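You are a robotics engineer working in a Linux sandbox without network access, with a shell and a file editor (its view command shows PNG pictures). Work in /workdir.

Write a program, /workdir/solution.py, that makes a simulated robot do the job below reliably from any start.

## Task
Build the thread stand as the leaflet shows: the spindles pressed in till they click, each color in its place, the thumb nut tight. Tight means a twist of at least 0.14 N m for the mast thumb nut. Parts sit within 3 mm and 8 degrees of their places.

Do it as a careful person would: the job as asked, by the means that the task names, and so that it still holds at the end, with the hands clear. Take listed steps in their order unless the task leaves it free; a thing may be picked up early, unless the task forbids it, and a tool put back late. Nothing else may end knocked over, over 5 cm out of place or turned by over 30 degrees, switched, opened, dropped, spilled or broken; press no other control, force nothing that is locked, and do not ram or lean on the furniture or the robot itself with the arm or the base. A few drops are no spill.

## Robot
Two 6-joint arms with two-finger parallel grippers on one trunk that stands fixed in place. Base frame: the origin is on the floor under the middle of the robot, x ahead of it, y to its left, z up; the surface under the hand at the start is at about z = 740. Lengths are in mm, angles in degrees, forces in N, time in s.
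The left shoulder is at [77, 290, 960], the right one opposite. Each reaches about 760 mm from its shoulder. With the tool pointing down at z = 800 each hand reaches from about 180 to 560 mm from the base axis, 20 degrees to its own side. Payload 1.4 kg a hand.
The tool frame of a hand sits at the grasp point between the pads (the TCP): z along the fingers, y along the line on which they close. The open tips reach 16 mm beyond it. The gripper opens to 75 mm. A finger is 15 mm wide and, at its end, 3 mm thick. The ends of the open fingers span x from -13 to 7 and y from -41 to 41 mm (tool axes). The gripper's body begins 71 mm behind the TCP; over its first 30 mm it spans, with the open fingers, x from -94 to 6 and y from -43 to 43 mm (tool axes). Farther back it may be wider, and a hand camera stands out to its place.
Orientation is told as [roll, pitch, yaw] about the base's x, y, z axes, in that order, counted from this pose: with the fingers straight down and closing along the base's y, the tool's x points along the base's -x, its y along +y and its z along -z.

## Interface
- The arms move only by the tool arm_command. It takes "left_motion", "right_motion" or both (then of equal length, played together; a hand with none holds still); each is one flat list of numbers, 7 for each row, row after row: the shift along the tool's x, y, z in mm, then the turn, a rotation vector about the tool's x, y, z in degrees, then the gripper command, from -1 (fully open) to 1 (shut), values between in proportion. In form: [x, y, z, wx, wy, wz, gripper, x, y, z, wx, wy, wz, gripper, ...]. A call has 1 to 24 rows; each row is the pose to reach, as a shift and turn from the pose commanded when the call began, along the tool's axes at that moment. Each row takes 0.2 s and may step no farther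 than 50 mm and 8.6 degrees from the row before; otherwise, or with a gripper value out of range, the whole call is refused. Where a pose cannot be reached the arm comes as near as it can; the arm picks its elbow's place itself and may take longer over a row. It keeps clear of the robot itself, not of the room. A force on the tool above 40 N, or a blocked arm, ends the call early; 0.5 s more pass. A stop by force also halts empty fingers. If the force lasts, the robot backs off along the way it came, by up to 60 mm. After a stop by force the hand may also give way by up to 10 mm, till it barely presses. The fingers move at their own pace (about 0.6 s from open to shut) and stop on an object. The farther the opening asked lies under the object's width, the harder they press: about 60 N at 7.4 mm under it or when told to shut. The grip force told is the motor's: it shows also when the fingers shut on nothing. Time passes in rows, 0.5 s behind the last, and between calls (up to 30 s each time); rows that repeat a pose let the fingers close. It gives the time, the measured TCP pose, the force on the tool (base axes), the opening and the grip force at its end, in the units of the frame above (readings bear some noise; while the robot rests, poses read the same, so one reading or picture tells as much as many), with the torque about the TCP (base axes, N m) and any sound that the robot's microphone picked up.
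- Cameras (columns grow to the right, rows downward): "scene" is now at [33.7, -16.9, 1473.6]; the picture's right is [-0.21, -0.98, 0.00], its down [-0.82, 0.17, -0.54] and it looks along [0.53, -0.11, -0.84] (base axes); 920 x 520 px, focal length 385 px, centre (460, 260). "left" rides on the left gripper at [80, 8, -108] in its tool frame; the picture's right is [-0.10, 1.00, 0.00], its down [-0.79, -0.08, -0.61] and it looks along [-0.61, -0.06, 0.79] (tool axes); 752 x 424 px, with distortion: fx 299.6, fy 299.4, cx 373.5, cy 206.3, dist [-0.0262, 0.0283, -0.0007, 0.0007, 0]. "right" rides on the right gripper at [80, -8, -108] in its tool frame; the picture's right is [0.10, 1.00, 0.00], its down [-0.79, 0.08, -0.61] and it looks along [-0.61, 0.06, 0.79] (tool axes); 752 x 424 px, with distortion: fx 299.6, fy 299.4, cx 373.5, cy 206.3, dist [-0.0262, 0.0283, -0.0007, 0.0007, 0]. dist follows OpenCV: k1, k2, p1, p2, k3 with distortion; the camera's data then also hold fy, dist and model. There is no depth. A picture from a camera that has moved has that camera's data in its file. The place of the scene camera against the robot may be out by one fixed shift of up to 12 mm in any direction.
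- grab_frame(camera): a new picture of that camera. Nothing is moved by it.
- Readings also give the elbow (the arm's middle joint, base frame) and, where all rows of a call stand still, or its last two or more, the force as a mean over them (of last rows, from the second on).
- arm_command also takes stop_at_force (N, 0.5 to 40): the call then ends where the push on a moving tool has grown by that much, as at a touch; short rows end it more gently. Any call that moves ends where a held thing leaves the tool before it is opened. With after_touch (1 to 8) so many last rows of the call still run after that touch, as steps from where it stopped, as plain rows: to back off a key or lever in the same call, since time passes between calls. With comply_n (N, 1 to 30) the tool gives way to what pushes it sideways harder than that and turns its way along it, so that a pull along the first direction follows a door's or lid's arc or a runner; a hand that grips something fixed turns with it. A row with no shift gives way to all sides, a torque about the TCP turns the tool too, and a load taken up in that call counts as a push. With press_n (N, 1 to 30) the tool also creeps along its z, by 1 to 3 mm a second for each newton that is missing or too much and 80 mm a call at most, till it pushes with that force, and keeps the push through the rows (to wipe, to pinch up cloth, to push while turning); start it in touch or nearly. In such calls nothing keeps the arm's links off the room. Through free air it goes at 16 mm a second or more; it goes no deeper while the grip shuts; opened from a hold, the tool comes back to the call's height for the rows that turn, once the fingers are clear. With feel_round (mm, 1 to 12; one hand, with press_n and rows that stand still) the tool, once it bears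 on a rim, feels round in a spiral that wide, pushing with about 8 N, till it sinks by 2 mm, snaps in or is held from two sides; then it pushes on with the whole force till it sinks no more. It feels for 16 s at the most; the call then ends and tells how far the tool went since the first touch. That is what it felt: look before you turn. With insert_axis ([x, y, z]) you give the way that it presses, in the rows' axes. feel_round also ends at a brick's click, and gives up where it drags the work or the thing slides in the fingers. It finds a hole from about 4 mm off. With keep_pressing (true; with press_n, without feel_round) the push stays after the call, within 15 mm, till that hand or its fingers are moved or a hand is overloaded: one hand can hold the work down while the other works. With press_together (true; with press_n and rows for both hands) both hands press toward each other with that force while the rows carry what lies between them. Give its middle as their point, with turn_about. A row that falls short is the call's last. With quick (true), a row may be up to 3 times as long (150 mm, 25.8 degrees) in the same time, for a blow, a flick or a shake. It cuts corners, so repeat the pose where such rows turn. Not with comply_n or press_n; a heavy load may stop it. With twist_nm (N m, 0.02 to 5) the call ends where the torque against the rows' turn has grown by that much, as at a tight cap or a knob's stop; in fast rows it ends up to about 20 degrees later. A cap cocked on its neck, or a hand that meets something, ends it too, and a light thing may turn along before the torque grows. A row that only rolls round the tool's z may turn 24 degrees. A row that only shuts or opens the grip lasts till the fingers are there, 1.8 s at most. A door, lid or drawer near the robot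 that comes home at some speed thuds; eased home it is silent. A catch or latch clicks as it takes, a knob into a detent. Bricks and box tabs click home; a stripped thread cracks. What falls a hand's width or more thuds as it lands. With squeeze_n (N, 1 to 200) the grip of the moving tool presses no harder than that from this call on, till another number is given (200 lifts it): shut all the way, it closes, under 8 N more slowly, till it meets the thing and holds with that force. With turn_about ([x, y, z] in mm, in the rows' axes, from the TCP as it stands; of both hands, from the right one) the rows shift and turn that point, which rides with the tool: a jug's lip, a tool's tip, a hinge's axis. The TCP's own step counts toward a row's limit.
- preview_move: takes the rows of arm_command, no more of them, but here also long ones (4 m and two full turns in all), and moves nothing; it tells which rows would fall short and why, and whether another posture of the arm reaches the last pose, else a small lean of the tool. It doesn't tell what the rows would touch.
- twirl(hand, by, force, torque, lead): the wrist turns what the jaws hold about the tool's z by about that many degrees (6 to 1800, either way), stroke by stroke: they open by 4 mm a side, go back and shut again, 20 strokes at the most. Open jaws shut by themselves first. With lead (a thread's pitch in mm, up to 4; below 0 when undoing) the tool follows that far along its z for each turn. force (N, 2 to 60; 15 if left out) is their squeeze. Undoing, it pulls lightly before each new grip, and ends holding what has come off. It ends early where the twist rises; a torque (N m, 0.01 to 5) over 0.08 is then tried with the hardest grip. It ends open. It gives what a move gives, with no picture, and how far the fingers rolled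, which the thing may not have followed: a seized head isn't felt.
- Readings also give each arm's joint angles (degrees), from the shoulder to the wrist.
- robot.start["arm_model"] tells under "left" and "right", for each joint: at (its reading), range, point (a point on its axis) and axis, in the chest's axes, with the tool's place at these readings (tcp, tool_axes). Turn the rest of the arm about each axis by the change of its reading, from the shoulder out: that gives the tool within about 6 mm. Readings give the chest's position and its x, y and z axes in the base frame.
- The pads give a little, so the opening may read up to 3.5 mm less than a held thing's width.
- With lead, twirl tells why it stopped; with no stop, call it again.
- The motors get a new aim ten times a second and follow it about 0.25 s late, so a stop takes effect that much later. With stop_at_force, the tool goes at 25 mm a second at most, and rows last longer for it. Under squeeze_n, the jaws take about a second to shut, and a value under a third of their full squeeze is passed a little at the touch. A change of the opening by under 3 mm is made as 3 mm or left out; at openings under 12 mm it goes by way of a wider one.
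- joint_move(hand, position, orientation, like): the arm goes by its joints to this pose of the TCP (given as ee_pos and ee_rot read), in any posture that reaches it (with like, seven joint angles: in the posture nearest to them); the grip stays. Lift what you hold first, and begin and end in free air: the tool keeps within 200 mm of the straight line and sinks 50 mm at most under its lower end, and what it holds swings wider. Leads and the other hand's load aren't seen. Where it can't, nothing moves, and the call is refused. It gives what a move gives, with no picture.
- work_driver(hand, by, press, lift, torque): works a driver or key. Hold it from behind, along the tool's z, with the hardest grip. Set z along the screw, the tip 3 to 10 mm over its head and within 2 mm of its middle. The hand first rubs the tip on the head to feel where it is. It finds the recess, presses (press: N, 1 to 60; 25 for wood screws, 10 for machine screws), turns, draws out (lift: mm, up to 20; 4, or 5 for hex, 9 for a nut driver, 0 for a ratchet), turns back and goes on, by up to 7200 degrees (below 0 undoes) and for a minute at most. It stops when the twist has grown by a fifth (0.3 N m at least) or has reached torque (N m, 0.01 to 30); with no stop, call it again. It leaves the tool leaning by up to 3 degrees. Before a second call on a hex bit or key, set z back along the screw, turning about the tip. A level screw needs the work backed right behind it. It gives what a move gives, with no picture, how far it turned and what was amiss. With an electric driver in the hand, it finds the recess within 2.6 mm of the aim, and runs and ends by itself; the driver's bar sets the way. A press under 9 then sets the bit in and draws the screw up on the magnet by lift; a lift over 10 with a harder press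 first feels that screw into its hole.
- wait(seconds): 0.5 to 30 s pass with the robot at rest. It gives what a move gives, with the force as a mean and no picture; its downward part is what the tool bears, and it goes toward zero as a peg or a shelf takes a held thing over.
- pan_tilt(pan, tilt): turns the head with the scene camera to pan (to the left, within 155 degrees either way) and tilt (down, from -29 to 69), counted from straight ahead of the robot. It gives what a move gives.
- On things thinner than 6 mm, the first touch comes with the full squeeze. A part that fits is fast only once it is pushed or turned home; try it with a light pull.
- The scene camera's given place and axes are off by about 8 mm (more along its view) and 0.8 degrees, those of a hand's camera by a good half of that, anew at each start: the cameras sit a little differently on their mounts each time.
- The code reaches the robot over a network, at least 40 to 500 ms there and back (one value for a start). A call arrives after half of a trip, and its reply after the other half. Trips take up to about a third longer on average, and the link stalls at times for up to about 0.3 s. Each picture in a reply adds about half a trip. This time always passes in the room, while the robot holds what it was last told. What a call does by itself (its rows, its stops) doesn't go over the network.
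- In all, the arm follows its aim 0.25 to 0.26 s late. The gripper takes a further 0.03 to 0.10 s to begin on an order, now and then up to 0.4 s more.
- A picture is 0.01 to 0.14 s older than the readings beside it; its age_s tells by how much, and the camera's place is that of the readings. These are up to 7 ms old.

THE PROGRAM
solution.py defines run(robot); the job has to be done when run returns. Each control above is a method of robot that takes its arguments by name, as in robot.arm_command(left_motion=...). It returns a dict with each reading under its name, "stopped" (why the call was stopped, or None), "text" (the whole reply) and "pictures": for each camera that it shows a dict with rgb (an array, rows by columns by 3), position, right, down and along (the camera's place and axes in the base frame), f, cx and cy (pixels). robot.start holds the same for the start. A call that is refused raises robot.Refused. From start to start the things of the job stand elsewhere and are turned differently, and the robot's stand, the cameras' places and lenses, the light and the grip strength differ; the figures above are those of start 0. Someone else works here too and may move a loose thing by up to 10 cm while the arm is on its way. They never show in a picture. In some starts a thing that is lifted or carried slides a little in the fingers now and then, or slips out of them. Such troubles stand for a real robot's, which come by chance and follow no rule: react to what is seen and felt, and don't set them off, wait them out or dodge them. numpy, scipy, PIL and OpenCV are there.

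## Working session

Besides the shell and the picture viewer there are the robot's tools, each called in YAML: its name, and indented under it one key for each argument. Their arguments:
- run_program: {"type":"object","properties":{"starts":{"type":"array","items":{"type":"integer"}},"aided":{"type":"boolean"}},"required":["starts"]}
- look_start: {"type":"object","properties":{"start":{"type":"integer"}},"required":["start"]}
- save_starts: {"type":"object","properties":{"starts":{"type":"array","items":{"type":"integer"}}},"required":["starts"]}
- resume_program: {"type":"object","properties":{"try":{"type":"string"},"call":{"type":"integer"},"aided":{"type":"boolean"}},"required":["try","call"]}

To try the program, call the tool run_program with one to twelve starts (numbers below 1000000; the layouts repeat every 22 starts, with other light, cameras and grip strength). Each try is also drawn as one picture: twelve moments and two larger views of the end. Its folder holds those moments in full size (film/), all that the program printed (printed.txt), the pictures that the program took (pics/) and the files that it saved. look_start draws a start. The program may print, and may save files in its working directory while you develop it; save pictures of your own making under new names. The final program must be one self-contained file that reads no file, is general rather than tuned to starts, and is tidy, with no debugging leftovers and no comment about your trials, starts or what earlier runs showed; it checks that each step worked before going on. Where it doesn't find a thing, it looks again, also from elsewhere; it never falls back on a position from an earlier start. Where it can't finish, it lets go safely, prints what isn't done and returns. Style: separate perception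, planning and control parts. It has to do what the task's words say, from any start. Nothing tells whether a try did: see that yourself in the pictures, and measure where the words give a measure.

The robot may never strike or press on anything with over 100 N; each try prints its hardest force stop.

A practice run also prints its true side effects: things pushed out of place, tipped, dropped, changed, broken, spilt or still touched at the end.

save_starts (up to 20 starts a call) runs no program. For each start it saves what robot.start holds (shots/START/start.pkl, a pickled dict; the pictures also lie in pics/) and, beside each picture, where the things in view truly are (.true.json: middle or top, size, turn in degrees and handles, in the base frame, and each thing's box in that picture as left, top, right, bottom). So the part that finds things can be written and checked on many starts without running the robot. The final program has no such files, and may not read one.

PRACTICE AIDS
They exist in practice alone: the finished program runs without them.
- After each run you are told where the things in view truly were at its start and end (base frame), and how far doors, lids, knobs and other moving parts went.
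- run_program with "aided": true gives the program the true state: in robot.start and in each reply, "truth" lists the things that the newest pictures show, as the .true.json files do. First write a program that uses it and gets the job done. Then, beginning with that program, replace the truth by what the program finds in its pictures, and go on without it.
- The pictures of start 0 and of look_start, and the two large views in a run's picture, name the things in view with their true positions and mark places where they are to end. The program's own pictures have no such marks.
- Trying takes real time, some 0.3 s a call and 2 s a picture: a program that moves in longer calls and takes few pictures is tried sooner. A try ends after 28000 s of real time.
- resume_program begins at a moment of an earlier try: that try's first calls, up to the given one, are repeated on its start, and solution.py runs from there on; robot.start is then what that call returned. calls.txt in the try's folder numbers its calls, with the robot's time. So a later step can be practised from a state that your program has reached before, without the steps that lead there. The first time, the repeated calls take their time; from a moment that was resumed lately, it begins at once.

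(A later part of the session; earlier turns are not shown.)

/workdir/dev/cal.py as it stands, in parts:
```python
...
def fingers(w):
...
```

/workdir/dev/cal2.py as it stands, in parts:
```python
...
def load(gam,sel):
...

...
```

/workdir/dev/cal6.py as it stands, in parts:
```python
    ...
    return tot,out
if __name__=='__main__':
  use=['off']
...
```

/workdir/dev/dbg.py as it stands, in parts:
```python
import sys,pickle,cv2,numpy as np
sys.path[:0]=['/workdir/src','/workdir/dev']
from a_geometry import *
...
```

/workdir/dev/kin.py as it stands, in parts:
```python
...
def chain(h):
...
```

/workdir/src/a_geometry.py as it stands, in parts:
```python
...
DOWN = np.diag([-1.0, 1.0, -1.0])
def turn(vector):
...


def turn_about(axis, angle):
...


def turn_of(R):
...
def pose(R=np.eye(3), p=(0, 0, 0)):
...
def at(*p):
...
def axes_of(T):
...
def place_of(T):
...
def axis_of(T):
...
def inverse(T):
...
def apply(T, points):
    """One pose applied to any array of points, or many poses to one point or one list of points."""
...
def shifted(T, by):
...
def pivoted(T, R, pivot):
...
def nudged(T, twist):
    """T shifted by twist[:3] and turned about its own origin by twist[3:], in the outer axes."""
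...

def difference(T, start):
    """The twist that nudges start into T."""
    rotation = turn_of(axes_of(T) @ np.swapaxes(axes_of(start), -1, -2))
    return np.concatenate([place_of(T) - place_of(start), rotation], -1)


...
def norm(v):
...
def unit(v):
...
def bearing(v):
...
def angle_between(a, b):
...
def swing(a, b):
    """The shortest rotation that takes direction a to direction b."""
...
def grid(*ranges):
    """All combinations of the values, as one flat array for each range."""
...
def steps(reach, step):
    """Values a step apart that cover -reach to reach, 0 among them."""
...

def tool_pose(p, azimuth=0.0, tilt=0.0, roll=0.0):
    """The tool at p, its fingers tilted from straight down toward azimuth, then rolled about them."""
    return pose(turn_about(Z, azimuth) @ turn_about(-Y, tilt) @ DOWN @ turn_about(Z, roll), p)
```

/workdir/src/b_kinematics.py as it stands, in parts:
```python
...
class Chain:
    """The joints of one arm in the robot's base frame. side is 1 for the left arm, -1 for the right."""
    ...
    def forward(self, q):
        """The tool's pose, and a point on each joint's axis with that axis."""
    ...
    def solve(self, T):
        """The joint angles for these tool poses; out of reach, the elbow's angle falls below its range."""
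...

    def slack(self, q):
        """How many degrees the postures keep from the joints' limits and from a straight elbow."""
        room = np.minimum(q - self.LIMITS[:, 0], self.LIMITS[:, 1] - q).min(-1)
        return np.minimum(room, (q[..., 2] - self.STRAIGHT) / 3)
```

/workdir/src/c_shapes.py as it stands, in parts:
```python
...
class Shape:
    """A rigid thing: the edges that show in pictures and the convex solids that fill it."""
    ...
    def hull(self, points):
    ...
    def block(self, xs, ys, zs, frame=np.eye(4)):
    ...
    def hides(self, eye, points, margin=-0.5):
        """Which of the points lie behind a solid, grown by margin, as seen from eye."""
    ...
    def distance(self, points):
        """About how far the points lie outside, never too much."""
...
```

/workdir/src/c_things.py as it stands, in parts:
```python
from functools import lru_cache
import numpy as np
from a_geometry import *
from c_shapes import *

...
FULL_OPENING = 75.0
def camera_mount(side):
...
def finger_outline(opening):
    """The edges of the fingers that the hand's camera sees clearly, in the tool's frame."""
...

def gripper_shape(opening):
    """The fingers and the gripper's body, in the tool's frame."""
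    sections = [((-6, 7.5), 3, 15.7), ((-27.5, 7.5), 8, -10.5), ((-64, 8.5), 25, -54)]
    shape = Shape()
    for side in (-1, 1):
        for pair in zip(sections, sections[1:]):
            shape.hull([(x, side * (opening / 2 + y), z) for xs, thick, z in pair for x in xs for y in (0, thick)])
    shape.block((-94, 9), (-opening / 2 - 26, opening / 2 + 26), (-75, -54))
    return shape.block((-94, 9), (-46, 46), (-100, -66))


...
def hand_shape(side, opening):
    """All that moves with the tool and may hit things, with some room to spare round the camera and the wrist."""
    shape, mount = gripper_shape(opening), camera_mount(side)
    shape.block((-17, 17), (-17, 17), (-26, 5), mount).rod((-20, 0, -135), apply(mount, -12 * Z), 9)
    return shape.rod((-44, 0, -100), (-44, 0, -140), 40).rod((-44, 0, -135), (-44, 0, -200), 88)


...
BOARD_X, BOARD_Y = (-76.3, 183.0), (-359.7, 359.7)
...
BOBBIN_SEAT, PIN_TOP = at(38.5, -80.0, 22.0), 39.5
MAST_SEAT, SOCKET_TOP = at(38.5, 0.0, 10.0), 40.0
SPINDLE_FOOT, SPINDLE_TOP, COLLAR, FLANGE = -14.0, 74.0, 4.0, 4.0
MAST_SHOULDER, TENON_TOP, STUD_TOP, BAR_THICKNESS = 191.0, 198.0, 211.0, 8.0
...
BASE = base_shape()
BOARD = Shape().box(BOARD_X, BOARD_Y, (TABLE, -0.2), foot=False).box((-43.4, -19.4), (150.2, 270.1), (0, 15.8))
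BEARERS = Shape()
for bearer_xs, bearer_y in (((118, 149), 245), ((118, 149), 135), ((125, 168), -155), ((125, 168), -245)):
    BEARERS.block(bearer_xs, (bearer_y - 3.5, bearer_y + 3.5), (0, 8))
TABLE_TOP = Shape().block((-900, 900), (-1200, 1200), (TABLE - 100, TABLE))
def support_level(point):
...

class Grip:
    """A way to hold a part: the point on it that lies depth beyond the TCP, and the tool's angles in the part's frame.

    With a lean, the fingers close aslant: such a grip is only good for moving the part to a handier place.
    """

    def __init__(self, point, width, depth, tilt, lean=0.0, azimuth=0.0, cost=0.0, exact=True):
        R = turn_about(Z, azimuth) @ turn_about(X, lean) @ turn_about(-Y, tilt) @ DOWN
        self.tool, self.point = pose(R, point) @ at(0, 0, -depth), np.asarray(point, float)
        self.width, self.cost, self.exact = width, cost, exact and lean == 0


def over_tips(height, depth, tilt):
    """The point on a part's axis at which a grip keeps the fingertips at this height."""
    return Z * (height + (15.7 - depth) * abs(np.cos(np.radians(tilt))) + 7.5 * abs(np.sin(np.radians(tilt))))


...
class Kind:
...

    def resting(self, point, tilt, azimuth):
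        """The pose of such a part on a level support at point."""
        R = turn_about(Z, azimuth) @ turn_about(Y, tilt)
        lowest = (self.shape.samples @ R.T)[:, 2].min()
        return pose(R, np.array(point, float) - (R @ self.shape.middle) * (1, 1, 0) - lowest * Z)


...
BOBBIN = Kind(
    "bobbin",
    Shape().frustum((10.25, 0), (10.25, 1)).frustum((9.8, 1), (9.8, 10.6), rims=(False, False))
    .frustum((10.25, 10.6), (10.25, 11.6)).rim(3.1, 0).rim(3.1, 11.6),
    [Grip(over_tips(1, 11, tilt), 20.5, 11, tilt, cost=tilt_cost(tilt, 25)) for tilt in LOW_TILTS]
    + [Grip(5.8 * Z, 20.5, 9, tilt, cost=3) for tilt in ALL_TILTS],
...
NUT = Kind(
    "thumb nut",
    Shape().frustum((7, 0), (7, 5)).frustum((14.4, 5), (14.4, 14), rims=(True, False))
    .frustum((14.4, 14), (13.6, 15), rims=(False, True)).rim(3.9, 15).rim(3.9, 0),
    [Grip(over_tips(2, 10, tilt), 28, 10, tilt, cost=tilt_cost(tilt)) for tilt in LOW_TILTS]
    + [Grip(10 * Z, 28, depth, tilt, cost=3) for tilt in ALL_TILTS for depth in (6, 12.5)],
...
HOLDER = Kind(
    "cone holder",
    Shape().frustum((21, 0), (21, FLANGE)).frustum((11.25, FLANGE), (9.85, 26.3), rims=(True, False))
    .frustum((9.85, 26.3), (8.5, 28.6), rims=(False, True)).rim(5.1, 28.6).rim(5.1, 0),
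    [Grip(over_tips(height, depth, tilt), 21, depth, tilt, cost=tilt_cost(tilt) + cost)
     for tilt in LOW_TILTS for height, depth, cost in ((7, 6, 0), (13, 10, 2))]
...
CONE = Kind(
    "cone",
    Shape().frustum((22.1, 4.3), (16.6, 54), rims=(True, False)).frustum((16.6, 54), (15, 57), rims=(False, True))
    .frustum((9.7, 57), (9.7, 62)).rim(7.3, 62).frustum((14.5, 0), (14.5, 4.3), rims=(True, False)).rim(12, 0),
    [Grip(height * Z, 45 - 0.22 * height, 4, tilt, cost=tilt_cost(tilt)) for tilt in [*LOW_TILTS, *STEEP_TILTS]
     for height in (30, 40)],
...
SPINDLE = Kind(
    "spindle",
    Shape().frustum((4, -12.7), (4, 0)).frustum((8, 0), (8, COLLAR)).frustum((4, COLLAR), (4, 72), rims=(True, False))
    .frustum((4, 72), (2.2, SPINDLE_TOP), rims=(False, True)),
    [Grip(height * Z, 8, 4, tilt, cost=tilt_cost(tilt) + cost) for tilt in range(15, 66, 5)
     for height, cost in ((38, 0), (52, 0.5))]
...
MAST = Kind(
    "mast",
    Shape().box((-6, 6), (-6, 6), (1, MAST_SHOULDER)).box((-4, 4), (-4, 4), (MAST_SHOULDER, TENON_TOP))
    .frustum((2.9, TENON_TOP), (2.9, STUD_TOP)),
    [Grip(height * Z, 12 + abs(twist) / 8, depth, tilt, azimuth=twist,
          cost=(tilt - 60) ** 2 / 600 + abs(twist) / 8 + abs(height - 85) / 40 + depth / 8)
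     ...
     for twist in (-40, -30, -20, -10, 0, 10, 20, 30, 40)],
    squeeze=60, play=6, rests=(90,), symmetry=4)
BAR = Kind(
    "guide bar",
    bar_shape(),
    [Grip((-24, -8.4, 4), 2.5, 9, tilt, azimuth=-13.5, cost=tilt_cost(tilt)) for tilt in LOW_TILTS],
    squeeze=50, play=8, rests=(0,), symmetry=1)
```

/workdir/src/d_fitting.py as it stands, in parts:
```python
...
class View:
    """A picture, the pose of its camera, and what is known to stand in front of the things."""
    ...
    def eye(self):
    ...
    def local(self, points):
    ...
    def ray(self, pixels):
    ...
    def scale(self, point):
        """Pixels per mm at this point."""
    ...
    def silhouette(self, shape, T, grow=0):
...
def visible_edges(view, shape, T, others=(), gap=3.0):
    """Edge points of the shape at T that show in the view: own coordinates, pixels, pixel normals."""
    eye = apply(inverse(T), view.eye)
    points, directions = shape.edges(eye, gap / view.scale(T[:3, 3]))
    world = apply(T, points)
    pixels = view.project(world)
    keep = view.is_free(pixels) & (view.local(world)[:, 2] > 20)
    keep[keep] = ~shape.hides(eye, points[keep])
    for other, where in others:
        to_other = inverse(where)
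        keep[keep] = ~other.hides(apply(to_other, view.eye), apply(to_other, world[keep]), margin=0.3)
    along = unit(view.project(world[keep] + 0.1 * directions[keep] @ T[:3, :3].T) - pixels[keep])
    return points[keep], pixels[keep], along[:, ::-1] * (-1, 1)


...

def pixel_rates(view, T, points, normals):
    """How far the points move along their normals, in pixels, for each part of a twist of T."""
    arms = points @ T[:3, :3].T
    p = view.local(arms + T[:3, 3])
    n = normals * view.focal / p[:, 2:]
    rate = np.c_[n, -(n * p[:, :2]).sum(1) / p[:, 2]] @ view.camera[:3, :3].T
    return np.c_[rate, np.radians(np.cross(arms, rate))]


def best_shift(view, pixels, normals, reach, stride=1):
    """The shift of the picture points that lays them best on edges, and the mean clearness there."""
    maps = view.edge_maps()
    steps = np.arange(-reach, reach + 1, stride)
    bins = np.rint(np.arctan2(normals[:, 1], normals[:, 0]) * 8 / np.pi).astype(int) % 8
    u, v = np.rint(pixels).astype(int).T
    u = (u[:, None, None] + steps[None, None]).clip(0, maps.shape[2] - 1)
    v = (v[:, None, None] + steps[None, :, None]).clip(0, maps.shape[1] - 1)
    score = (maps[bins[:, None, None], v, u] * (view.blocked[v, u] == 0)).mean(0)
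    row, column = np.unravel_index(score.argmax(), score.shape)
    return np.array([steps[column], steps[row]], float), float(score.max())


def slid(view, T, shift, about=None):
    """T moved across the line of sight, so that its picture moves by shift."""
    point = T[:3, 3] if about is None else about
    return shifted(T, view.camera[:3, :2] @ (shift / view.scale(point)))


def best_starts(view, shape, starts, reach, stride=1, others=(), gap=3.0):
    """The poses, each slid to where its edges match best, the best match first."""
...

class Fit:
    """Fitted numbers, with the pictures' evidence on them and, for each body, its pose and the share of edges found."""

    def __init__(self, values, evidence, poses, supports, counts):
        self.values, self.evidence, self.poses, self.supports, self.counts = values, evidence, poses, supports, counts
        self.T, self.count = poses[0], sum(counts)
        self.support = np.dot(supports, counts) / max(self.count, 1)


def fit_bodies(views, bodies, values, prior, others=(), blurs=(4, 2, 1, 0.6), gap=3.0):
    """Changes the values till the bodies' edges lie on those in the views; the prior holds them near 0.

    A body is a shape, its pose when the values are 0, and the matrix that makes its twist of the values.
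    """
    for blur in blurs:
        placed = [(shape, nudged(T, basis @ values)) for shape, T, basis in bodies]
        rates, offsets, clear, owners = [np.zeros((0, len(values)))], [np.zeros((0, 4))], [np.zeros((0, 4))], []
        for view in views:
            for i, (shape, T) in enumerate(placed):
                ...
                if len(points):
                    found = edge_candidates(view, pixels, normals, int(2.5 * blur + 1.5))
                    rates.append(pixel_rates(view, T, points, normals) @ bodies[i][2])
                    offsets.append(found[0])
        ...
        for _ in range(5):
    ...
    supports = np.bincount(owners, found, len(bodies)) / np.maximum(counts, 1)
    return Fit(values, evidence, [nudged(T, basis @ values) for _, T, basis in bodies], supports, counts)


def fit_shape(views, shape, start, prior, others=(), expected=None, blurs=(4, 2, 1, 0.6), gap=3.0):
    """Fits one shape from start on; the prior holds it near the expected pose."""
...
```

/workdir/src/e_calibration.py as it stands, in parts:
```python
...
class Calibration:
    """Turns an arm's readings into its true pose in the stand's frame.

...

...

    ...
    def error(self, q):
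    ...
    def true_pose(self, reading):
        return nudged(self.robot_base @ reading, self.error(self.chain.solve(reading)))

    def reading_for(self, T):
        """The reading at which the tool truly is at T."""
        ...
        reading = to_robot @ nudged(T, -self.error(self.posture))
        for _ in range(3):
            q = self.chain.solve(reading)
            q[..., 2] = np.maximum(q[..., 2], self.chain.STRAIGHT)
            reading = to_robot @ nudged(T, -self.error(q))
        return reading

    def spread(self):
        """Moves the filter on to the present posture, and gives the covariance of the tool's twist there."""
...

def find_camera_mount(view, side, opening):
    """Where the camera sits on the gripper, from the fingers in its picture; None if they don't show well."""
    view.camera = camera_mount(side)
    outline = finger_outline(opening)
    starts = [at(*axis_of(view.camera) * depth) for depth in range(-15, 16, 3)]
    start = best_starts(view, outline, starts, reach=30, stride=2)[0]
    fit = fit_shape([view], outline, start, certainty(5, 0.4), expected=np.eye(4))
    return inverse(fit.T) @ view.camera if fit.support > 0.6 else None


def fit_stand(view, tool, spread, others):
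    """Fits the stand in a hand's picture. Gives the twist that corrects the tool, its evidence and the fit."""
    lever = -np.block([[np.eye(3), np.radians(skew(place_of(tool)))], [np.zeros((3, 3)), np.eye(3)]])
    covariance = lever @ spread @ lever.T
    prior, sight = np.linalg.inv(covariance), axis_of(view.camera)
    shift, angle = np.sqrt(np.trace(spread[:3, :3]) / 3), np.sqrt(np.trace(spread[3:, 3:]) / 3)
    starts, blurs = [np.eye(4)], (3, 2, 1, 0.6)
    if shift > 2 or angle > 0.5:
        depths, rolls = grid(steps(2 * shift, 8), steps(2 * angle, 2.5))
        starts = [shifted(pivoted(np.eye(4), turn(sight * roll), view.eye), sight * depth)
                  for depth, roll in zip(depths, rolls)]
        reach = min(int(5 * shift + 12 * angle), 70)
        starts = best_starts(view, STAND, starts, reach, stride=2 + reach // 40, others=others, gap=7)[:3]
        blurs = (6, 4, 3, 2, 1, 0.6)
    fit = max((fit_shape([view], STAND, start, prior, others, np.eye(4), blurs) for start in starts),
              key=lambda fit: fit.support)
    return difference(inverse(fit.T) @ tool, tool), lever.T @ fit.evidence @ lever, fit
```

```bash
cd /workdir && python3 - <<'E'
import re
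def sub(path,old,new,count=1):
    s=open(path).read();assert old in s,(path,old);open(path,'w').write(s.replace(old,new,count))

# geometry
sub('src/a_geometry.py','''def difference(T, start):''','''def moved(T, twist, pivot):
    """T turned about the pivot by twist[3:] and shifted by twist[:3]."""
    return shifted(pivoted(T, turn(twist[..., 3:]), pivot), twist[..., :3])


def difference(T, start):''')
s=open('src/a_geometry.py').read()
s=re.sub(r'def between\(.*?\n\n\n','',s,1,flags=re.S)
s=re.sub(r'def skew\(.*?\n\n\n','',s,1,flags=re.S)
s=s.replace('def tool_pose(','''def eased(length):
    """Shares of a way that start and end gently and never step by more than 1 / length."""
    count = int(length * np.pi / 2) + 2
    return (1 - np.cos(np.pi * np.arange(1, count + 1) / count)) / 2


def tool_pose(''')
open('src/a_geometry.py','w').write(s)

sub('src/b_kinematics.py','''    def slack(self, q):''','''    def nearest(self, T):
        """The postures within the joints' limits that come nearest to these tool poses."""
        q = self.solve(T).clip(*self.LIMITS.T)
        q[..., 2] = np.maximum(q[..., 2], self.STRAIGHT + 0.5)
        return q

    def slack(self, q):''')

# fitting about a pivot
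s=open('src/d_fitting.py').read()
a=s.index('def pixel_rates');b=s.index('def best_shift')
s=s[:a]+'''def pixel_rates(view, points, normals, pivot):
    """How far the points move along their normals, in pixels, for each part of a twist about the pivot."""
    p = view.local(points)
    n = normals * view.focal / p[:, 2:]
    rate = np.c_[n, -(n * p[:, :2]).sum(1) / p[:, 2]] @ view.camera[:3, :3].T
    return np.c_[rate, np.radians(np.cross(points - pivot, rate))]


'''+s[b:]
a=s.index('def slid(');b=s.index('class Fit')
s=s[:a]+'''def best_starts(view, bodies, twists, pivot, reach, stride=1, others=(), gap=3.0):
    """The twists of the bodies, each slid across the line of sight to where the edges match best; the best first."""
    scored = []
    for twist in twists:
        placed = [(shape, moved(T, twist, pivot)) for shape, T in bodies]
        edges = [visible_edges(view, *body, [*others, *placed[:i], *placed[i + 1:]], gap) for i, body in enumerate(placed)]
        points, pixels, normals = map(np.concatenate, zip(*edges))
        if len(points) > 8:
            shift, score = best_shift(view, pixels, normals, reach, stride)
            middle = view.ray(np.median(pixels, 0) + [(0, 0), shift]) * np.median(norm(points - view.eye))
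            scored.append((score, twist + np.r_[middle[1] - middle[0], 0, 0, 0]))
    return [twist for _, twist in sorted(scored, key=lambda pair: -pair[0])] or [np.zeros(6)]


def certainty(shift, angle, axes=np.eye(3)):
    """The information matrix of a twist known within these spreads (numbers, or triples along the axes)."""
    return block_diag(*(axes / np.square(spread) @ axes.T for spread in (shift, angle)))


'''+s[b:]
s=s.replace('import numpy as np\n','import numpy as np\nfrom scipy.linalg import block_diag\n',1)
s=s.replace('''own coordinates, pixels, pixel normals."""''','''their places, pixels and pixel normals."""''')
s=s.replace('return points[keep], pixels[keep], along','return world[keep], pixels[keep], along')
s=s.replace('gap / view.scale(T[:3, 3])','gap / view.scale(apply(T, shape.middle))')
s=s.replace('def fit_bodies(views, bodies, values, prior,','def fit_bodies(views, bodies, pivot, values, prior,')
s=s.replace('the matrix that makes its twist of the values.','the matrix that makes its twist about the pivot of them.')
s=s.replace('placed = [(shape, nudged(T, basis @ values)) for shape, T, basis in bodies]\n        rates','placed = [(shape, moved(T, basis @ values, pivot)) for shape, T, basis in bodies]\n        rates')
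s=s.replace('rates.append(pixel_rates(view, T, points, normals) @ bodies[i][2])','basis = bodies[i][2]\n                    rates.append(pixel_rates(view, points, normals, pivot + basis[:3] @ values) @ basis)')
s=s.replace('[nudged(T, basis @ values) for _, T, basis in bodies]','[moved(T, basis @ values, pivot) for _, T, basis in bodies]')
a=s.index('def fit_shape')
s=s[:a]+'''def fit_shape(views, shape, T, pivot, prior, start=np.zeros(6), others=(), blurs=(4, 2, 1, 0.6), gap=3.0):
    """Fits one shape, from the twist start on; the prior holds it near T."""
    return fit_bodies(views, [(shape, T, np.eye(6))], pivot, start, prior, others, blurs, gap)
'''
open('src/d_fitting.py','w').write(s)

s=open('src/e_calibration.py').read()
s=s.replace("in the stand's frame","in the world's frame")
s=s.replace('self.error(self.chain.solve(reading)))','self.error(self.chain.nearest(reading)))')
s=s.replace('''    def reading_for(self, T):''','''    def reading_for(self, T, rounds=3):''')
s=s.replace('''        for _ in range(3):
            q = self.chain.solve(reading)
            q[..., 2] = np.maximum(q[..., 2], self.chain.STRAIGHT)
            reading = to_robot @ nudged(T, -self.error(q))
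''','''        for _ in range(rounds):
            reading = to_robot @ nudged(T, -self.error(self.chain.nearest(reading)))
''')
a=s.index('def find_camera_mount')
s=s[:a]+'''def find_camera_mount(view, side, opening):
    """Where the camera sits on the gripper, from the fingers in its picture; None if they don't show well."""
    view.camera = camera_mount(side)
    outline, tool, tcp = finger_outline(opening), np.eye(4), np.zeros(3)
    twists = [np.r_[axis_of(view.camera) * depth, 0, 0, 0] for depth in steps(15, 3)]
    start = best_starts(view, [(outline, tool)], twists, tcp, reach=30, stride=2)[0]
    fit = fit_shape([view], outline, tool, tcp, certainty(5, 0.4), start)
    return inverse(fit.T) @ view.camera if fit.support > 0.6 else None


class Anchor:
    """The board and the base, fitted in a picture whose camera may be off by a twist about the pivot with this spread."""

    def __init__(self, view, pivot, spread, world, others):
        lever = np.radians(np.cross(Z, pivot - place_of(world.base)))
        slide = np.c_[np.eye(6)[:, :2], np.r_[lever, Z]]
        bodies = [(BOARD, np.eye(4), np.eye(6, 9)), (BASE, world.base, np.c_[np.eye(6), slide])]
        prior = block_diag(np.linalg.inv(spread), np.linalg.inv(world.base_covariance))
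        shift, angle = np.sqrt(np.trace(spread[:3, :3]) / 3), np.sqrt(np.trace(spread[3:, 3:]) / 3)
        starts, blurs = [np.zeros(6)], (4, 3, 2, 1, 0.6)
        if shift > 2 or angle > 0.5:
            sight = axis_of(view.camera)
            twists = [np.r_[sight * depth + np.radians(roll) * np.cross(sight, pivot - view.eye), sight * roll]
                      for depth, roll in zip(*grid(steps(2 * shift, 8), steps(2 * angle, 2.5)))]
            reach = min(int(5 * shift + 12 * angle), 70)
            starts = best_starts(view, [body[:2] for body in bodies], twists, pivot, reach, 2 + reach // 40, others, 7)[:3]
            blurs = (6, *blurs)
        fit = max((fit_bodies([view], bodies, pivot, np.r_[start, 0, 0, 0], prior, others, blurs) for start in starts),
                  key=lambda fit: fit.support)
        self.holds = fit.count > 60 and fit.support > 0.3
        self.correction = inverse(fit.T)
        self.base = nudged(world.base, np.r_[fit.values[6:8], 0, 0, 0, fit.values[8]])
        self.base_covariance = np.linalg.inv(fit.evidence + prior)[6:, 6:]
        self.base_is_missing = fit.counts[1] > 100 and fit.supports[1] < 0.25
        mixed = fit.evidence[:6, 6:]
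        self.evidence = fit.evidence[:6, :6] - mixed @ np.linalg.solve(fit.evidence[6:, 6:] + prior[6:, 6:], mixed.T)
        self.fit = fit  # trace
'''
s=s.replace('import numpy as np\n','import numpy as np\nfrom scipy.linalg import block_diag\n',1)
open('src/e_calibration.py','w').write(s)

s=open('src/c_things.py').read()
a=s.index('class Grip');b=s.index('def over_tips')
s=s[:a]+'''class Grip:
    """A way to hold a part: the point on it that lies depth beyond the TCP, and the tool's angles in the part's frame.

    With a lean or a twist the fingers close aslant. A twisted part turns till it lies flat on the pads; a leaning grip
    is only good for moving the part to a handier place.
    """

    def __init__(self, point, width, depth, tilt, lean=0.0, azimuth=0.0, twist=0.0, cost=0.0):
        R = turn_about(Z, azimuth) @ turn_about(X, lean) @ turn_about(-Y, tilt) @ DOWN
        self.holding = pose(R, point) @ at(0, 0, -depth)
        self.closing = pose(turn_about(Z, twist)) @ self.holding
        self.width, self.cost, self.exact = width, cost, lean == 0


'''+s[b:]
s=s.replace('''Grip(height * Z, 12 + abs(twist) / 8, depth, tilt, azimuth=twist,''','''Grip(height * Z, 12, depth, tilt, twist=twist,''')
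s=s.replace('squeeze=60, play=6, rests=(90,), symmetry=4','squeeze=60, play=9, rests=(90,), symmetry=4')
s=s.replace('''    def resting(self''','''    def like(self, goal, T):
        """Of the poses in which such a part looks as it does at goal, the one nearest to T."""
        if self.round:
            return pose(swing(axis_of(T), axis_of(goal)) @ axes_of(T), place_of(goal))
        goals = goal @ self.turns
        return goals[norm(difference(goals, T)[:, 3:]).argmin()]

    def resting(self''')
s+='''
# How far above its seat a part first meets what it goes into or onto.
ENTRY = {BOBBIN: PIN_TOP - BOBBIN_SEAT[2, 3], MAST: SOCKET_TOP - MAST_SEAT[2, 3], SPINDLE: -SPINDLE_FOOT,
         HOLDER: SPINDLE_TOP - COLLAR, CONE: SPINDLE_TOP - COLLAR - FLANGE, BAR: STUD_TOP - MAST_SHOULDER,
         NUT: STUD_TOP - MAST_SHOULDER - BAR_THICKNESS}
'''
open('src/c_things.py','w').write(s)
E
cat > src/f_world.py <<'E'
import numpy as np
from a_geometry import *
from c_things import *

# ======================================================================== what is known of the room


class Mishap(Exception):
    """Something didn't go as planned."""


class Part:
    """One part of the kit. T is its pose, None while it is lost; doubt says within how many mm that is known."""

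    def __init__(self, kind, T=None, doubt=12.0, colour=None):
        self.kind, self.shape, self.T, self.doubt, self.colour = kind, kind.shape, T, doubt, colour
        self.name = f"{colour} {kind.name}" if colour else kind.name
        self.seat = None
        self.views = []

    @property
    def middle(self):
        return apply(self.T, self.shape.middle)


class Place:
    """Where a part belongs: at an offset from the part that carries it, or from the base."""

    def __init__(self, offset, host=None):
        self.offset, self.host = offset, host


class World:
    def __init__(self):
        self.base = np.eye(4)
        self.base_covariance = np.diag([0.3, 0.3, 0.1]) ** 2
        self.parts, self.arms, self.fixtures = [], [], []

    def move_base(self, base):
        self.base = base
        for part in self.parts:
            if part.seat is not None:
                part.T = base @ part.seat

    def base_was_touched(self):
        self.base_covariance = self.base_covariance + np.diag([1.5, 1.5, 0.7]) ** 2

    def pose_of(self, place):
        return (place.host.T if place.host else self.base) @ place.offset

    def placed(self, *without):
        return [part for part in self.parts if part.T is not None and part not in without]

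    def occluders(self, *without):
        return ([(part.shape, part.T) for part in self.placed(*without)]
                + [(gripper_shape(round(arm.opening)), arm.tool) for arm in self.arms if arm not in without])

    def supports(self):
        return [(TABLE_TOP, np.eye(4)), (BOARD, np.eye(4)), (BEARERS, np.eye(4))]

    def obstacles(self, *without):
        """Shapes, their poses, and how much extra room to leave them."""
        return ([(BASE, self.base, 0.0), *self.fixtures]
                + [(part.shape, part.T, part.doubt) for part in self.placed(*without)]
                + [(arm.shape, arm.tool, 12.0) for arm in self.arms if arm not in without])
E
sed -i 's/^def gripper_shape(opening):/@lru_cache(None)\ndef gripper_shape(opening):/' src/c_things.py
python3 - <<'E'
s=open('/workdir/src/c_things.py').read()
s=s.replace('''shape, mount = gripper_shape(opening), camera_mount(side)
''','''shape, mount = Shape(), camera_mount(side)
    for corners in gripper_shape(opening).corners:
        shape.hull(corners)
''')
open('/workdir/src/c_things.py','w').write(s)
E
cat > src/g_planning.py <<'E'
import numpy as np
from scipy.sparse.csgraph import dijkstra
from a_geometry import *
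from c_things import *
from f_world import *

# ======================================================================== planning

BACK_OFF = 50.0
LIFT = 30.0
REGRIP_COST = 4.0
FOREARM_RADIUS = 55.0


def backed(tools, distance):
    """The tools drawn back and upward from what lies between their fingers."""
    closing = tools[..., :3, 1]
    upward = unit(Z - closing[..., 2:] * closing)
    return shifted(tools, distance * unit(upward - axis_of(tools)))


def opening_for(kind, grip):
    return float(min(2 * round(grip.width / 2 + kind.play), FULL_OPENING))


def forearm_gaps(arm, postures, obstacles):
    joints = apply(arm.calibration.robot_base, arm.chain.forward(postures)[1])
    points = np.concatenate([np.linspace(joints[:, 2], joints[:, 3], 8), joints[None, :, 4]])
    return np.array([shape.distance(apply(inverse(T), points)).min(0) - FOREARM_RADIUS for shape, T, _ in obstacles])


def posture_costs(arm, world, tools, without, least_slack):
    q = arm.postures_for(tools)
    slack = arm.chain.slack(q)
    cost = (np.maximum(14 - slack, 0) / 7) ** 2 + ((q[:, 4] - 90) / 45) ** 2 + (q[:, 5] / 120) ** 2
    cost[slack < least_slack] = np.inf
    free = np.isfinite(cost)
    if free.any():
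        cost[free] += np.where(forearm_gaps(arm, q[free], world.obstacles(arm, *without)).min(0) > 5, 0, np.inf)
    return cost


def crowding_costs(shape, poses, world, without, room=0.0):
    """What it costs for the shape to be at each of the poses; it may come close to the supports."""
    cost = np.zeros(len(poses))
    for other, where, doubt in [(*support, None) for support in world.supports()] + world.obstacles(*without):
        free = np.isfinite(cost)
        gaps = shape.gaps(poses[free], other, where, 25.0 + room) - room
        if doubt is None:
            cost[free] += np.where(gaps > 0.2, 0, np.inf)
        else:
            cost[free] += np.where(gaps > 1 + doubt / 4, (np.maximum(10 + doubt - gaps, 0) / 7) ** 2, np.inf)
    return cost


def holding_costs(arm, world, part, T, tools, openings, rise, least_slack):
    """What it costs for the arm to be at each tool pose by the part at T, to raise it, and to back off from it."""
    without = [part, *world.arms]
    stations = [tools, backed(tools, BACK_OFF), shifted(tools, rise * Z), backed(tools, 20), shifted(tools, rise / 2 * Z)]
    cost = np.zeros(len(tools))
    for station in stations[:3]:
        free = np.isfinite(cost)
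        if free.any():
            cost[free] = np.maximum(cost[free], posture_costs(arm, world, station[free], without, least_slack))
    for opening in np.unique(openings):
        hand = hand_shape(arm.side, opening)
        chosen = np.flatnonzero(np.isfinite(cost) & (openings == opening))
        crowding = np.zeros(len(chosen))
        for i, station in enumerate(stations):
            free = np.isfinite(crowding)
            poses = station[chosen[free]]
            here = crowding_costs(hand, poses, world, without)
            if i in (0, 1, 3):
                here[hand.gaps(poses, part.shape, T, 5.0) < 0.2] = np.inf
            crowding[free] = np.maximum(crowding[free], here)
        cost[chosen] += crowding
    return cost


class Access:
    """For each of a part's grips, what it costs an arm to take the part at T, or to leave it there, and the tool's pose."""

    def __init__(self, arm, world, part, T, taking, wanted=True, rise=LIFT, least_slack=1.5):
        kind = part.kind
        tools = T @ kind.turns @ np.array([grip.closing if taking else grip.holding for grip in kind.grips])[:, None]
        openings = np.broadcast_to([[opening_for(kind, grip)] for grip in kind.grips], tools.shape[:2])
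        outward = unit((place_of(T) - arm.shoulder) * (1, 1, 0))
        tried = (axis_of(tools)[..., 2] < 0.2) & (tools[..., :3, 0] @ unit(outward + Z) < 0.3) & np.c_[wanted]
        costs = np.full(tried.shape, np.inf)
        costs[tried] = holding_costs(arm, world, part, T, tools[tried], openings[tried], rise, least_slack)
        self.arm, self.T, self.costs = arm, T, costs.min(1)
        self.usable = np.isfinite(self.costs)
        self.tools = tools[np.arange(len(tools)), costs.argmin(1)]


class Transfer:
    """Picking a part up and putting it down, with one arm and one grip."""

    def __init__(self, part, pick, place, final, shunned=()):
        costs = pick.costs + place.costs + [grip.cost + 3 * shunned.count(grip) for grip in part.kind.grips]
        best = costs.argmin()
        self.arm, self.grip, self.cost, self.final = pick.arm, part.kind.grips[best], costs[best], final
        self.tool_on_part, self.goal = inverse(pick.T) @ pick.tools[best], place.T


def free_spots(world, part, arm):
    """Places on a level support, handy for the arm, that have room for the part and the hand."""
    xs, ys = grid(range(300, 521, 20), range(-400, 401, 20))
    points = apply(arm.calibration.robot_base, np.c_[xs, ys, 0 * xs])
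    points[:, 2] = [support_level(point) for point in points]
    room = np.abs(Shape().block(BOARD_X, BOARD_Y, (-999, 999)).distance(points)) + 25
    for shape, T, doubt in [(BEARERS, np.eye(4), 0), (RACK, np.eye(4), 0), *world.obstacles(part, *world.arms)]:
        room = np.minimum(room, shape.distance(apply(inverse(T), points + 12 * Z)) - doubt)
    reach = norm((points - arm.shoulder)[:, :2])
    costs = (np.maximum(part.shape.radius + 70 - room, 0) / 15) ** 2 + ((reach - 400) / 50) ** 2
    costs += norm(points - part.middle) / 200
    spots = []
    for point in points[np.argsort(costs)]:
        if len(spots) < 3 and all(norm(point - spot) > 110 for spot in spots):
            spots.append(point)
    return spots


def plan_transfer(world, part, goal, rise, shunned=()):
    """The first transfer on the cheapest way to bring the part to its goal, by way of free spots if need be."""
    kind = part.kind
    exact = np.array([grip.exact for grip in kind.grips])
    picks = [Access(arm, world, part, part.T, True) for arm in world.arms]
    places = [Access(arm, world, part, goal, False, exact, rise, 4.0) for arm in world.arms]
    best = min((Transfer(part, pick, place, True, shunned) for pick, place in zip(picks, places)), key=lambda t: t.cost)
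    total = best.cost
    for tilt in kind.rests:
        if total < 3 * REGRIP_COST or tilt != kind.rests[0] and total < 60:
            break
        azimuths = [0] if tilt == 0 and kind.round else range(0, 360, 45)
        for pick in (pick for pick in picks if pick.usable.any()):
            for spot in free_spots(world, part, pick.arm)[:3 if len(azimuths) == 1 else 1]:
                for rest in (kind.resting(spot, tilt, azimuth) for azimuth in azimuths):
                    first = Transfer(part, pick, Access(pick.arm, world, part, rest, False, pick.usable), False, shunned)
                    if first.cost + REGRIP_COST >= total:
                        continue
                    onward = min(Transfer(part, Access(place.arm, world, part, rest, True, place.usable), place, True).cost
                                 for place in places)
                    cost = first.cost + REGRIP_COST + min(onward, 60 + angle_between(axis_of(rest), Z) / 3)
                    if cost < total:
                        best, total = first, cost
    return best if np.isfinite(total) else None


def plan_placing(arm, world, goal, rise):
    """The best of the goal's like poses for the part as it now lies in the hand, or None."""
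    part = arm.held
    goals = goal @ part.kind.turns
    openings = np.full(len(goals), arm.release_opening)
    costs = holding_costs(arm, world, part, goal, goals @ inverse(arm.in_hand), openings, rise, 1.5)
    return goals[costs.argmin()] if np.isfinite(costs.min()) else None


def plan_lookout(arm, world, target, subjects=(), sights=(), elevation=55.0, distance=200.0):
    """The cost of a tool pose from which the camera sees the target well, from another side than sights; and that pose."""
    azimuths, tilts, dips, distances = grid(bearing(target - arm.shoulder) + steps(75, 15), range(0, 76, 15), (12, 24),
                                            (180, 225, 290, 360))
    tools = tool_pose(np.zeros(3), azimuths, tilts)
    cameras = tools @ arm.mount
    lines = (axes_of(cameras) @ turn_about(X, dips))[..., 2]
    eyes = target - distances[:, None] * lines
    tools = shifted(tools, eyes - place_of(cameras))
    costs = posture_costs(arm, world, tools, (), 4.0) + np.abs(distances - distance) / 50
    costs += ((90 - angle_between(lines, -Z) - elevation) / 25) ** 2
    for sight in sights:
        costs += (np.maximum(65 - angle_between(lines, sight), 0) / 12) ** 2
    for probe in target + 8 * np.r_[np.eye(3), -np.eye(3)[:2]]:
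        hidden = [shape.hides(apply(inverse(T), probe), apply(inverse(T), eyes)) for shape, T in world.occluders(arm, *subjects)]
        costs += 1.5 * np.any(hidden, 0)
    free = np.isfinite(costs)
    costs[free] += crowding_costs(arm.shape, tools[free], world, [arm], room=12.0)
    return costs.min(), tools[costs.argmin()]


def plan_route(arm, world, goal, room=20.0):
    """Postures that lead the arm, and what it holds, to the goal posture clear of everything; or None."""
    start = arm.posture
    bodies = [(arm.shape, np.eye(4))] + ([(arm.held.shape, arm.in_hand)] if arm.held else [])
    obstacles = [(*support, 0.0) for support in world.supports()] + world.obstacles(arm, arm.held)

    def gaps(postures):
        tools = arm.tools_at(postures)
        return np.r_[[shape.gaps(tools @ offset, other, where, room + doubt) - doubt
                      for shape, offset in bodies for other, where, doubt in obstacles],
                     forearm_gaps(arm, postures, obstacles)]

    end_gaps, end_tools = gaps(np.array([start, goal])), arm.tools_at(np.array([start, goal]))

    def is_clear(postures):
        apart = np.maximum(norm(place_of(arm.tools_at(postures))[:, None] - place_of(end_tools)) - 15, 0)
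        needed = np.minimum((end_gaps[:, None] - 1.5 + 0.2 * apart).min(-1), room - 0.1)
        return (gaps(postures) >= needed).all(0)

    def is_open(a, b):
        return is_clear(np.linspace(a, b, int(np.abs(b - a).max() / 2) + 3)).all()

    if is_open(start, goal):
        return [start, goal]
    ends = [shifted(T, up * Z + back * unit((arm.shoulder - place_of(T)) * (1, 1, 0)))
            for T in end_tools for up, back in ((40, 0), (90, 30), (150, 80), (30, 70), (90, 140), (220, 140))]
    random = np.random.default_rng(0)
    scattered = np.linspace(start, goal, 40) + random.normal(size=(40, 6)) * (12, 18, 18, 20, 15, 25) - (0, 15, 0, 0, 0, 0)
    nodes = np.r_[arm.postures_for(np.array(ends)), scattered]
    nodes = nodes[arm.chain.slack(nodes) > 1]
    nodes = np.r_[[start, goal], nodes[is_clear(nodes)]]
    lengths = norm((nodes[:, None] - nodes) * (1, 1, 0.8, 0.5, 0.5, 0.3)) + 8
    checked = set()
    for _ in range(120):
        distances, before = dijkstra(lengths, directed=False, indices=1, return_predecessors=True)
        if not np.isfinite(distances[0]):
            break
        route = [0]
        while route[-1] != 1:
            route.append(before[route[-1]])
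        blocked = next((leg for leg in zip(route, route[1:]) if leg not in checked and not is_open(*nodes[list(leg)])), None)
        if blocked is None:
            return list(nodes[route])
        checked.update(zip(route, route[1:route.index(blocked[1])]))
        lengths[blocked] = lengths[blocked[::-1]] = 0
    return None
E
python3 - <<'E'
s=open('/workdir/src/c_things.py').read()
s=s.replace('''BEARERS = Shape()
''','''RACK = Shape().block((-43.4, -19.4), (150.2, 270.1), (0, 15.8))
BEARERS = Shape()
''')
open('/workdir/src/c_things.py','w').write(s)
E
cat > src/h_control.py <<'E'
import numpy as np
from scipy.spatial.transform import Rotation
from a_geometry import *
from b_kinematics import *
from c_things import *
from d_fitting import *
from e_calibration import *
from f_world import *

# ======================================================================== control: the arms


class Link:
    """The robot's controls, its latest readings, and what its microphone picked up."""

    def __init__(self, robot):
        self.robot, self.readings, self.arms, self.heard = robot, robot.start, [], []

    def call(self, name, **arguments):
        try:
            reply = getattr(self.robot, name)(**arguments)
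        except self.robot.Refused as refusal:
            raise Mishap(f"{name} was refused: {refusal}")
        self.heard += [line for line in reply["text"].splitlines() if line.startswith("heard")]
        if "left_ee_pos" in reply:
            self.readings = reply
            for arm in self.arms:
                arm.update()
        return reply

    def view(self, camera):
        return View(self.call("grab_frame", camera=camera)["pictures"][camera])


class Arm:
    """One arm with its gripper and camera. Poses are true poses in the world's frame, but for the reading and the aim."""

    STIFFNESS = np.array([80, 80, 80, 10, 10, 10.0])  # of the joints, in N m per radian

    def __init__(self, link, name):
        self.link, self.name = link, name
        self.side = 1 if name == "left" else -1
        self.chain, self.mount = Chain(self.side), camera_mount(self.side)
        self.held, self.in_hand, self.release_opening = None, None, FULL_OPENING
        self.aim, self.grip = self._reading(), -1.0
        self.calibration = Calibration(self.chain, np.eye(4), self.chain.solve(self.aim))
        self.update()
        link.arms.append(self)

    def read(self, key):
        return np.array(self.link.readings[f"{self.name}_{key}"], float)

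    def _reading(self):
        return pose(Rotation.from_euler("xyz", self.read("ee_rot"), degrees=True).as_matrix() @ DOWN, self.read("ee_pos"))

    def update(self):
        self.reading, self.opening = self._reading(), float(self.read("grip_width"))
        self.posture = self.chain.nearest(self.reading)
        self.calibration.follow(self.posture)
        self.tool = self.calibration.true_pose(self.reading)
        if self.held:
            self.held.T = self.tool @ self.in_hand

    @property
    def shape(self):
        return hand_shape(self.side, round(self.opening))

    @property
    def shoulder(self):
        return apply(self.calibration.robot_base, self.chain.points[0])

    def postures_for(self, tools):
        return self.chain.solve(self.calibration.reading_for(tools, rounds=2))

    def tools_at(self, postures):
        return nudged(self.calibration.robot_base @ self.chain.forward(postures)[0], self.calibration.error(postures))

    def view(self):
        """A picture from the hand's camera, with the gripper masked out."""
        view = self.link.view(self.name)
        view.camera = self.tool @ self.mount
        view.blocked |= view.silhouette(gripper_shape(round(self.opening)), self.tool, grow=3)
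        return view

    def play(self, aims, **options):
        """Sends the arm through these aims, one row each. Gives the reason if it was stopped on the way."""
        aims = self.chain.forward(self.chain.nearest(np.asarray(aims)))[0]
        for first in range(0, len(aims), 24):
            rows = inverse(self.aim) @ aims[first:first + 24]
            rows = np.c_[place_of(rows), turn_of(axes_of(rows)), np.full(len(rows), self.grip)]
            stopped = self.link.call("arm_command", **{self.name + "_motion": rows.ravel().tolist()}, **options)["stopped"]
            if stopped:
                self.aim = self.reading
                return stopped
            self.aim = aims[first:first + 24][-1]
        return None

    def must_play(self, aims):
        stopped = self.play(aims)
        if stopped:
            raise Mishap(f"the {self.name} arm was stopped: {stopped}")

    def jump(self, reading):
        """Goes by the joints to a reading, which also makes the commanded pose known exactly."""
        q = self.chain.nearest(reading)
        reading = self.chain.forward(q)[0]
        angles = Rotation.from_matrix(axes_of(reading) @ DOWN).as_euler("xyz", degrees=True)
        reply = self.link.call("joint_move", hand=self.name, position=place_of(reading).tolist(),
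                               orientation=angles.tolist(), like=[q[0], q[1], 0.0, *q[2:]])
        self.aim = self.reading if reply["stopped"] else reading

    def relax(self):
        """Takes the push off what the hand touches."""
        self.jump(self.reading)

    def follow(self, route):
        """Goes through the postures after the first, straight in the joints."""
        start = self.chain.nearest(self.aim)
        for end in route[1:]:
            way = self.chain.forward(np.linspace(start, end, 21))[0]
            moves = difference(way[1:], way[:-1])
            length = 20 * max(norm(moves[:, :3]).max() / 40, norm(moves[:, 3:]).max() / 7.5)
            pieces = int(length / 14) + 1
            shares = np.concatenate([(piece + eased(length / pieces)) / pieces for piece in range(pieces)])
            for postures in np.split(start + np.outer(shares, end - start), pieces):
                self.must_play(self.chain.forward(postures)[0])
            start = end

    def nudge(self, twist, pace=8.0):
        """Moves the aim by a twist in the robot's axes, in rows of pace mm at most."""
        shares = eased(max(norm(twist[:3]), 4 * norm(twist[3:])) / pace)
        self.must_play(nudged(self.aim, np.outer(shares, twist)))

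    def glide(self, T, pace=8.0):
        self.nudge(difference(self.calibration.reading_for(T), self.aim), pace)

    def step_for(self, by):
        """The twist of the aim that truly shifts the tool by this vector."""
        return difference(self.calibration.reading_for(shifted(self.tool, by)), self.reading)

    def shift(self, by, pace=8.0):
        self.nudge(self.step_for(by), pace)

    def miss(self, T):
        return difference(self.calibration.reading_for(T), self.reading)

    def settle(self, T, across=0.6, along=2.0, tries=6):
        """Corrects the aim till the tool is at T."""
        for _ in range(tries):
            miss = self.miss(T)
            if norm(miss[:2]) < across and abs(miss[2]) < along and norm(miss[3:]) < 0.8:
                break
            self.nudge(miss * (0.8, 0.8, 0.6, 0.7, 0.7, 0.7), pace=3.0)

    def loaded(self, aim, force):
        """The aim at which the soft joints press with this force while the tool stays where the given aim has it."""
        q = self.chain.nearest(aim)
        T, points, axes = self.chain.forward(q)
        torques = np.cross(axes, place_of(T) - points) / 1000 @ np.transpose(force)
        return self.chain.forward(q + np.degrees(np.transpose(torques) / self.STIFFNESS))[0]

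    def open_to(self, opening):
        self.grip = float(np.clip(1 - 2 * opening / FULL_OPENING, -1, 1))
        self.play([self.aim])

    def close(self, force):
        self.grip = 1.0
        self.play([self.aim] * 2, squeeze_n=force)
E
git -C /workdir status 2>/dev/null | head -1; python3 - <<'E'
import pickle
d=pickle.load(open('/workdir/shots/1/start.pkl','rb'));print(d.keys());print(d['text'][:600])
E
```

```text
dict_keys(['stopped', 'text', 'clock', 'left_ee_pos', 'left_ee_rot', 'left_ft_force', 'left_ft_torque', 'left_grip_width', 'left_grip_force', 'left_joint angles', 'left_elbow', 'right_ee_pos', 'right_ee_rot', 'right_ft_force', 'right_ft_torque', 'right_grip_width', 'right_grip_force', 'right_joint angles', 'right_elbow', 'chest position', 'chest axes', 'head pan, tilt', 'pictures', 'arm_model'])
clock: 0.0
left_ee_pos: [235.1, 491.0, 971.3]
left_ee_rot: [0.8, 0.0, 0.0]
left_ft_force: [-0.2, 0.1, 1.1]
left_ft_torque: [-0.03, 0.0, 0.01]
left_grip_width: 75.0
left_grip_force: 0.0
left_joint angles: [-40.8, 3.5, 0.0, 102.9, 73.0, 90.6, -40.7]
left_elbow: [88.1, 323.9, 1223.0]
right_ee_pos: [321.5, -90.5, 971.8]
right_ee_rot: [0.0, -0.1, 0.1]
right_ft_force: [1.3, -0.4, 0.2]
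right_ft_torque: [0.01, -0.02, -0.02]
right_grip_width: 75.0
right_grip_force: 0.0
right_joint angles: [34.5, 21.8, 0.0, 80.4, 77.8, 90.1, 34.4]
right_elbow: [157.0, -232.9, 1204.9]
chest position: [0.1, -0.1, 960.0]
c<stdin>:13: DeprecationWarning: 'count' is passed as positional argument
<stdin>:14: DeprecationWarning: 'count' is passed as positional argument
```

```bash
cd /workdir && cat > dev/offline.py <<'E'
import sys,json,pickle,time,numpy as np
sys.path[:0]=['/workdir/src','/workdir/dev']
from h_control import *
from g_planning import *
np.set_printoptions(precision=1,suppress=True,linewidth=200)
KINDS={'wound bobbin':BOBBIN,'mast thumb nut':NUT,'cone holder':HOLDER,'red thread cone':CONE,'blue thread cone':CONE,'yellow thread cone':CONE}
def things(i):
    T={}
    for c in ('scene','left','right'):
        for t in json.load(open(f'/workdir/shots/{i}/pics/000_{c}.true.json'))['things']: T[(t['name'],tuple(t.get('centre',[0])))]=t
    return list(T.values())
def origin(th):
    m=[t for t in th if t['name']=='square mast'][0]['centre'];return np.array([m[0]-133.5,m[1]-185,751.])
def pose_from(t,o,az=None):
    k=KINDS[t['name']];c=np.array(t['centre'])-o
    if az is None:
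        az=t['yaw']
        if 0<t['tilt']<80:
            d=[c[0]-BOARD_X[0],BOARD_X[1]-c[0],c[1]-BOARD_Y[0],BOARD_Y[1]-c[1]];az=[180,0,-90,90][int(np.argmin(np.abs(d)))]
    R=turn_about(Z,az)@turn_about(Y,t['tilt']);h={CONE:29}.get(k,k.shape.middle[2])
    return pose(R,c-R@(h*Z))
def make(i):
    class R: start=pickle.load(open(f'/workdir/shots/{i}/start.pkl','rb'))
    th=things(i);o=origin(th);link=Link(R);w=World();w.arms=[Arm(link,'left'),Arm(link,'right')]
    for a in w.arms:
        a.calibration=Calibration(a.chain,at(*-o),a.posture);put(a,at(*-o)@tool_pose([220,430*a.side,1010],25*a.side))
    w.parts=[Part(KINDS[t['name']],pose_from(t,o),2.,t['name'].split()[0] if 'thread cone' in t['name'] else None) for t in th if t['name'] in KINDS]
    w.parts+=[Part(SPINDLE,T,1.) for T in RACK_SEATS]+[Part(MAST,MAST_ON_BEARERS,1.),Part(BAR,BAR_ON_BEARERS,1.)]
    return w,o
def put(a,T):
    a.tool=T;a.posture=a.postures_for(T)
    if a.held: a.held.T=T@a.in_hand
def desc(T):
    z=axis_of(T);return f"az{bearing(z):.0f} tilt{angle_between(z,-Z):.0f} lean{np.degrees(np.arcsin(T[2,1])):.0f}"
if __name__=='__main__':
  for i in map(int,sys.argv[1:]):
    w,o=make(i);of=lambda k:[p for p in w.parts if p.kind is k]
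    jobs=[(p,BOBBIN_SEAT) for p in of(BOBBIN)]+[(of(MAST)[0],MAST_SEAT)]+list(zip(of(SPINDLE),SPINDLE_SEATS))
    jobs+=[(p,s@at(0,0,4)) for p,s in zip(of(HOLDER),SPINDLE_SEATS)]+[(p,s@at(0,0,8)) for p,s in zip(of(CONE),SPINDLE_SEATS)]
    jobs+=[(of(BAR)[0],MAST_SEAT@at(0,0,191))]+[(p,MAST_SEAT@at(0,0,199)) for p in of(NUT)]
    print('--',i,o)
    for p,g in jobs:
        s=f'{p.name[:11]:11s}'
        for k in range(4):
            t=time.time();tr=plan_transfer(w,p,g,ENTRY[p.kind]+12)
            if tr is None: s+=' NONE %s'%(p.middle+o);break
            s+=f" | {tr.arm.name[0]} c{tr.cost:.1f} {desc(p.T@tr.tool_on_part)} {time.time()-t:.1f}s"
            p.T=tr.goal
            if tr.final: break
        p.T=g
        if '-v' in sys.argv[0] or k or tr is None or tr.cost>8 or len(sys.argv)<3: print(s)
E
time python3 dev/offline.py 20
```

```text
-- 20 [454.5 -70.  751. ]
bobbin      | l c1.3 az-68 tilt20 lean20 2.3s
mast        | l c6.8 az27 tilt22 lean20 2.5s
spindle     | r c0.1 az60 tilt35 lean0 5.1s
spindle     | r c0.1 az60 tilt40 lean0 4.4s
spindle     | l c0.0 az-20 tilt35 lean0 4.8s
cone holder | l c0.7 az-12 tilt45 lean0 4.6s
cone holder | l c0.7 az-5 tilt40 lean0 3.8s
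cone holder | l c0.7 az-1 tilt35 lean0 6.5s
red cone    | r c0.0 az-21 tilt35 lean0 5.0s
yellow cone | r c0.1 az15 tilt40 lean0 5.8s
blue cone   | r c0.0 az-1 tilt35 lean0 5.7s
guide bar   | r c0.8 az-14 tilt30 lean0 0.1s
thumb nut   | r c3.0 az90 tilt50 lean0 0.9s
real	0m52.528s
user	1m18.796s
sys	0m0.802s
```

```bash
cd /workdir && export OMP_NUM_THREADS=1 OPENBLAS_NUM_THREADS=1 && python3 -m cProfile -s tottime dev/offline.py 20 | sed -n '15,36p' | cut -c1-150; python3 -c "
import sys;sys.path.insert(0,'src')
from c_things import *
for n,s in [('hand',hand_shape(1,30)),('base',BASE),('board',BOARD),('table',TABLE_TOP),('cone',CONE.shape),('bar',BAR.shape),('holder',HOLDER.shape)]: print(n,len(s.samples),sum(map(len,s.solids)),len(s.solids))"
```

```text
         2169379 function calls (2150090 primitive calls) in 49.632 seconds

   Ordered by: internal time

   ncalls  tottime  percall  cumtime  percall filename:lineno(function)
   138937   25.239    0.000   25.239    0.000 {method 'reduce' of 'numpy.ufunc' objects}
     5312   10.099    0.002   44.202    0.008 c_shapes.py:116(gaps)
    18584    5.585    0.000    5.651    0.000 a_geometry.py:52(apply)
    14265    4.061    0.000   17.957    0.001 c_shapes.py:112(distance)
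      450    1.079    0.002    1.803    0.004 e_calibration.py:30(features)
      320    0.255    0.001   40.485    0.127 g_planning.py:43(crowding_costs)
    12458    0.250    0.000    0.287    0.000 numeric.py:324(full)
      593    0.243    0.000    0.595    0.001 b_kinematics.py:23(forward)
     8106    0.182    0.000    0.188    0.000 a_geometry.py:11(turn)
    18490    0.144    0.000    0.284    0.000 a_geometry.py:24(pose)
    12539    0.122    0.000    0.200    0.000 function_base.py:26(linspace)
    10892    0.103    0.000    0.314    0.000 a_geometry.py:47(inverse)
      450    0.091    0.000    0.180    0.000 b_kinematics.py:34(solve)
    14542    0.091    0.000    0.416    0.000 fromnumeric.py:69(_wrapreduction)
    59899    0.082    0.000    0.082    0.000 {built-in method builtins.getattr}
       27    0.077    0.003    0.444    0.016 c_shapes.py:89(samples)
     1350    0.065    0.000    0.184    0.000 e_calibration.py:39(turns)
hand 964 72 10
base 397 52 5
board 520 12 2
table 836 6 1
cone 218 68 4
bar 220 66 7
holder 135 51 3
```

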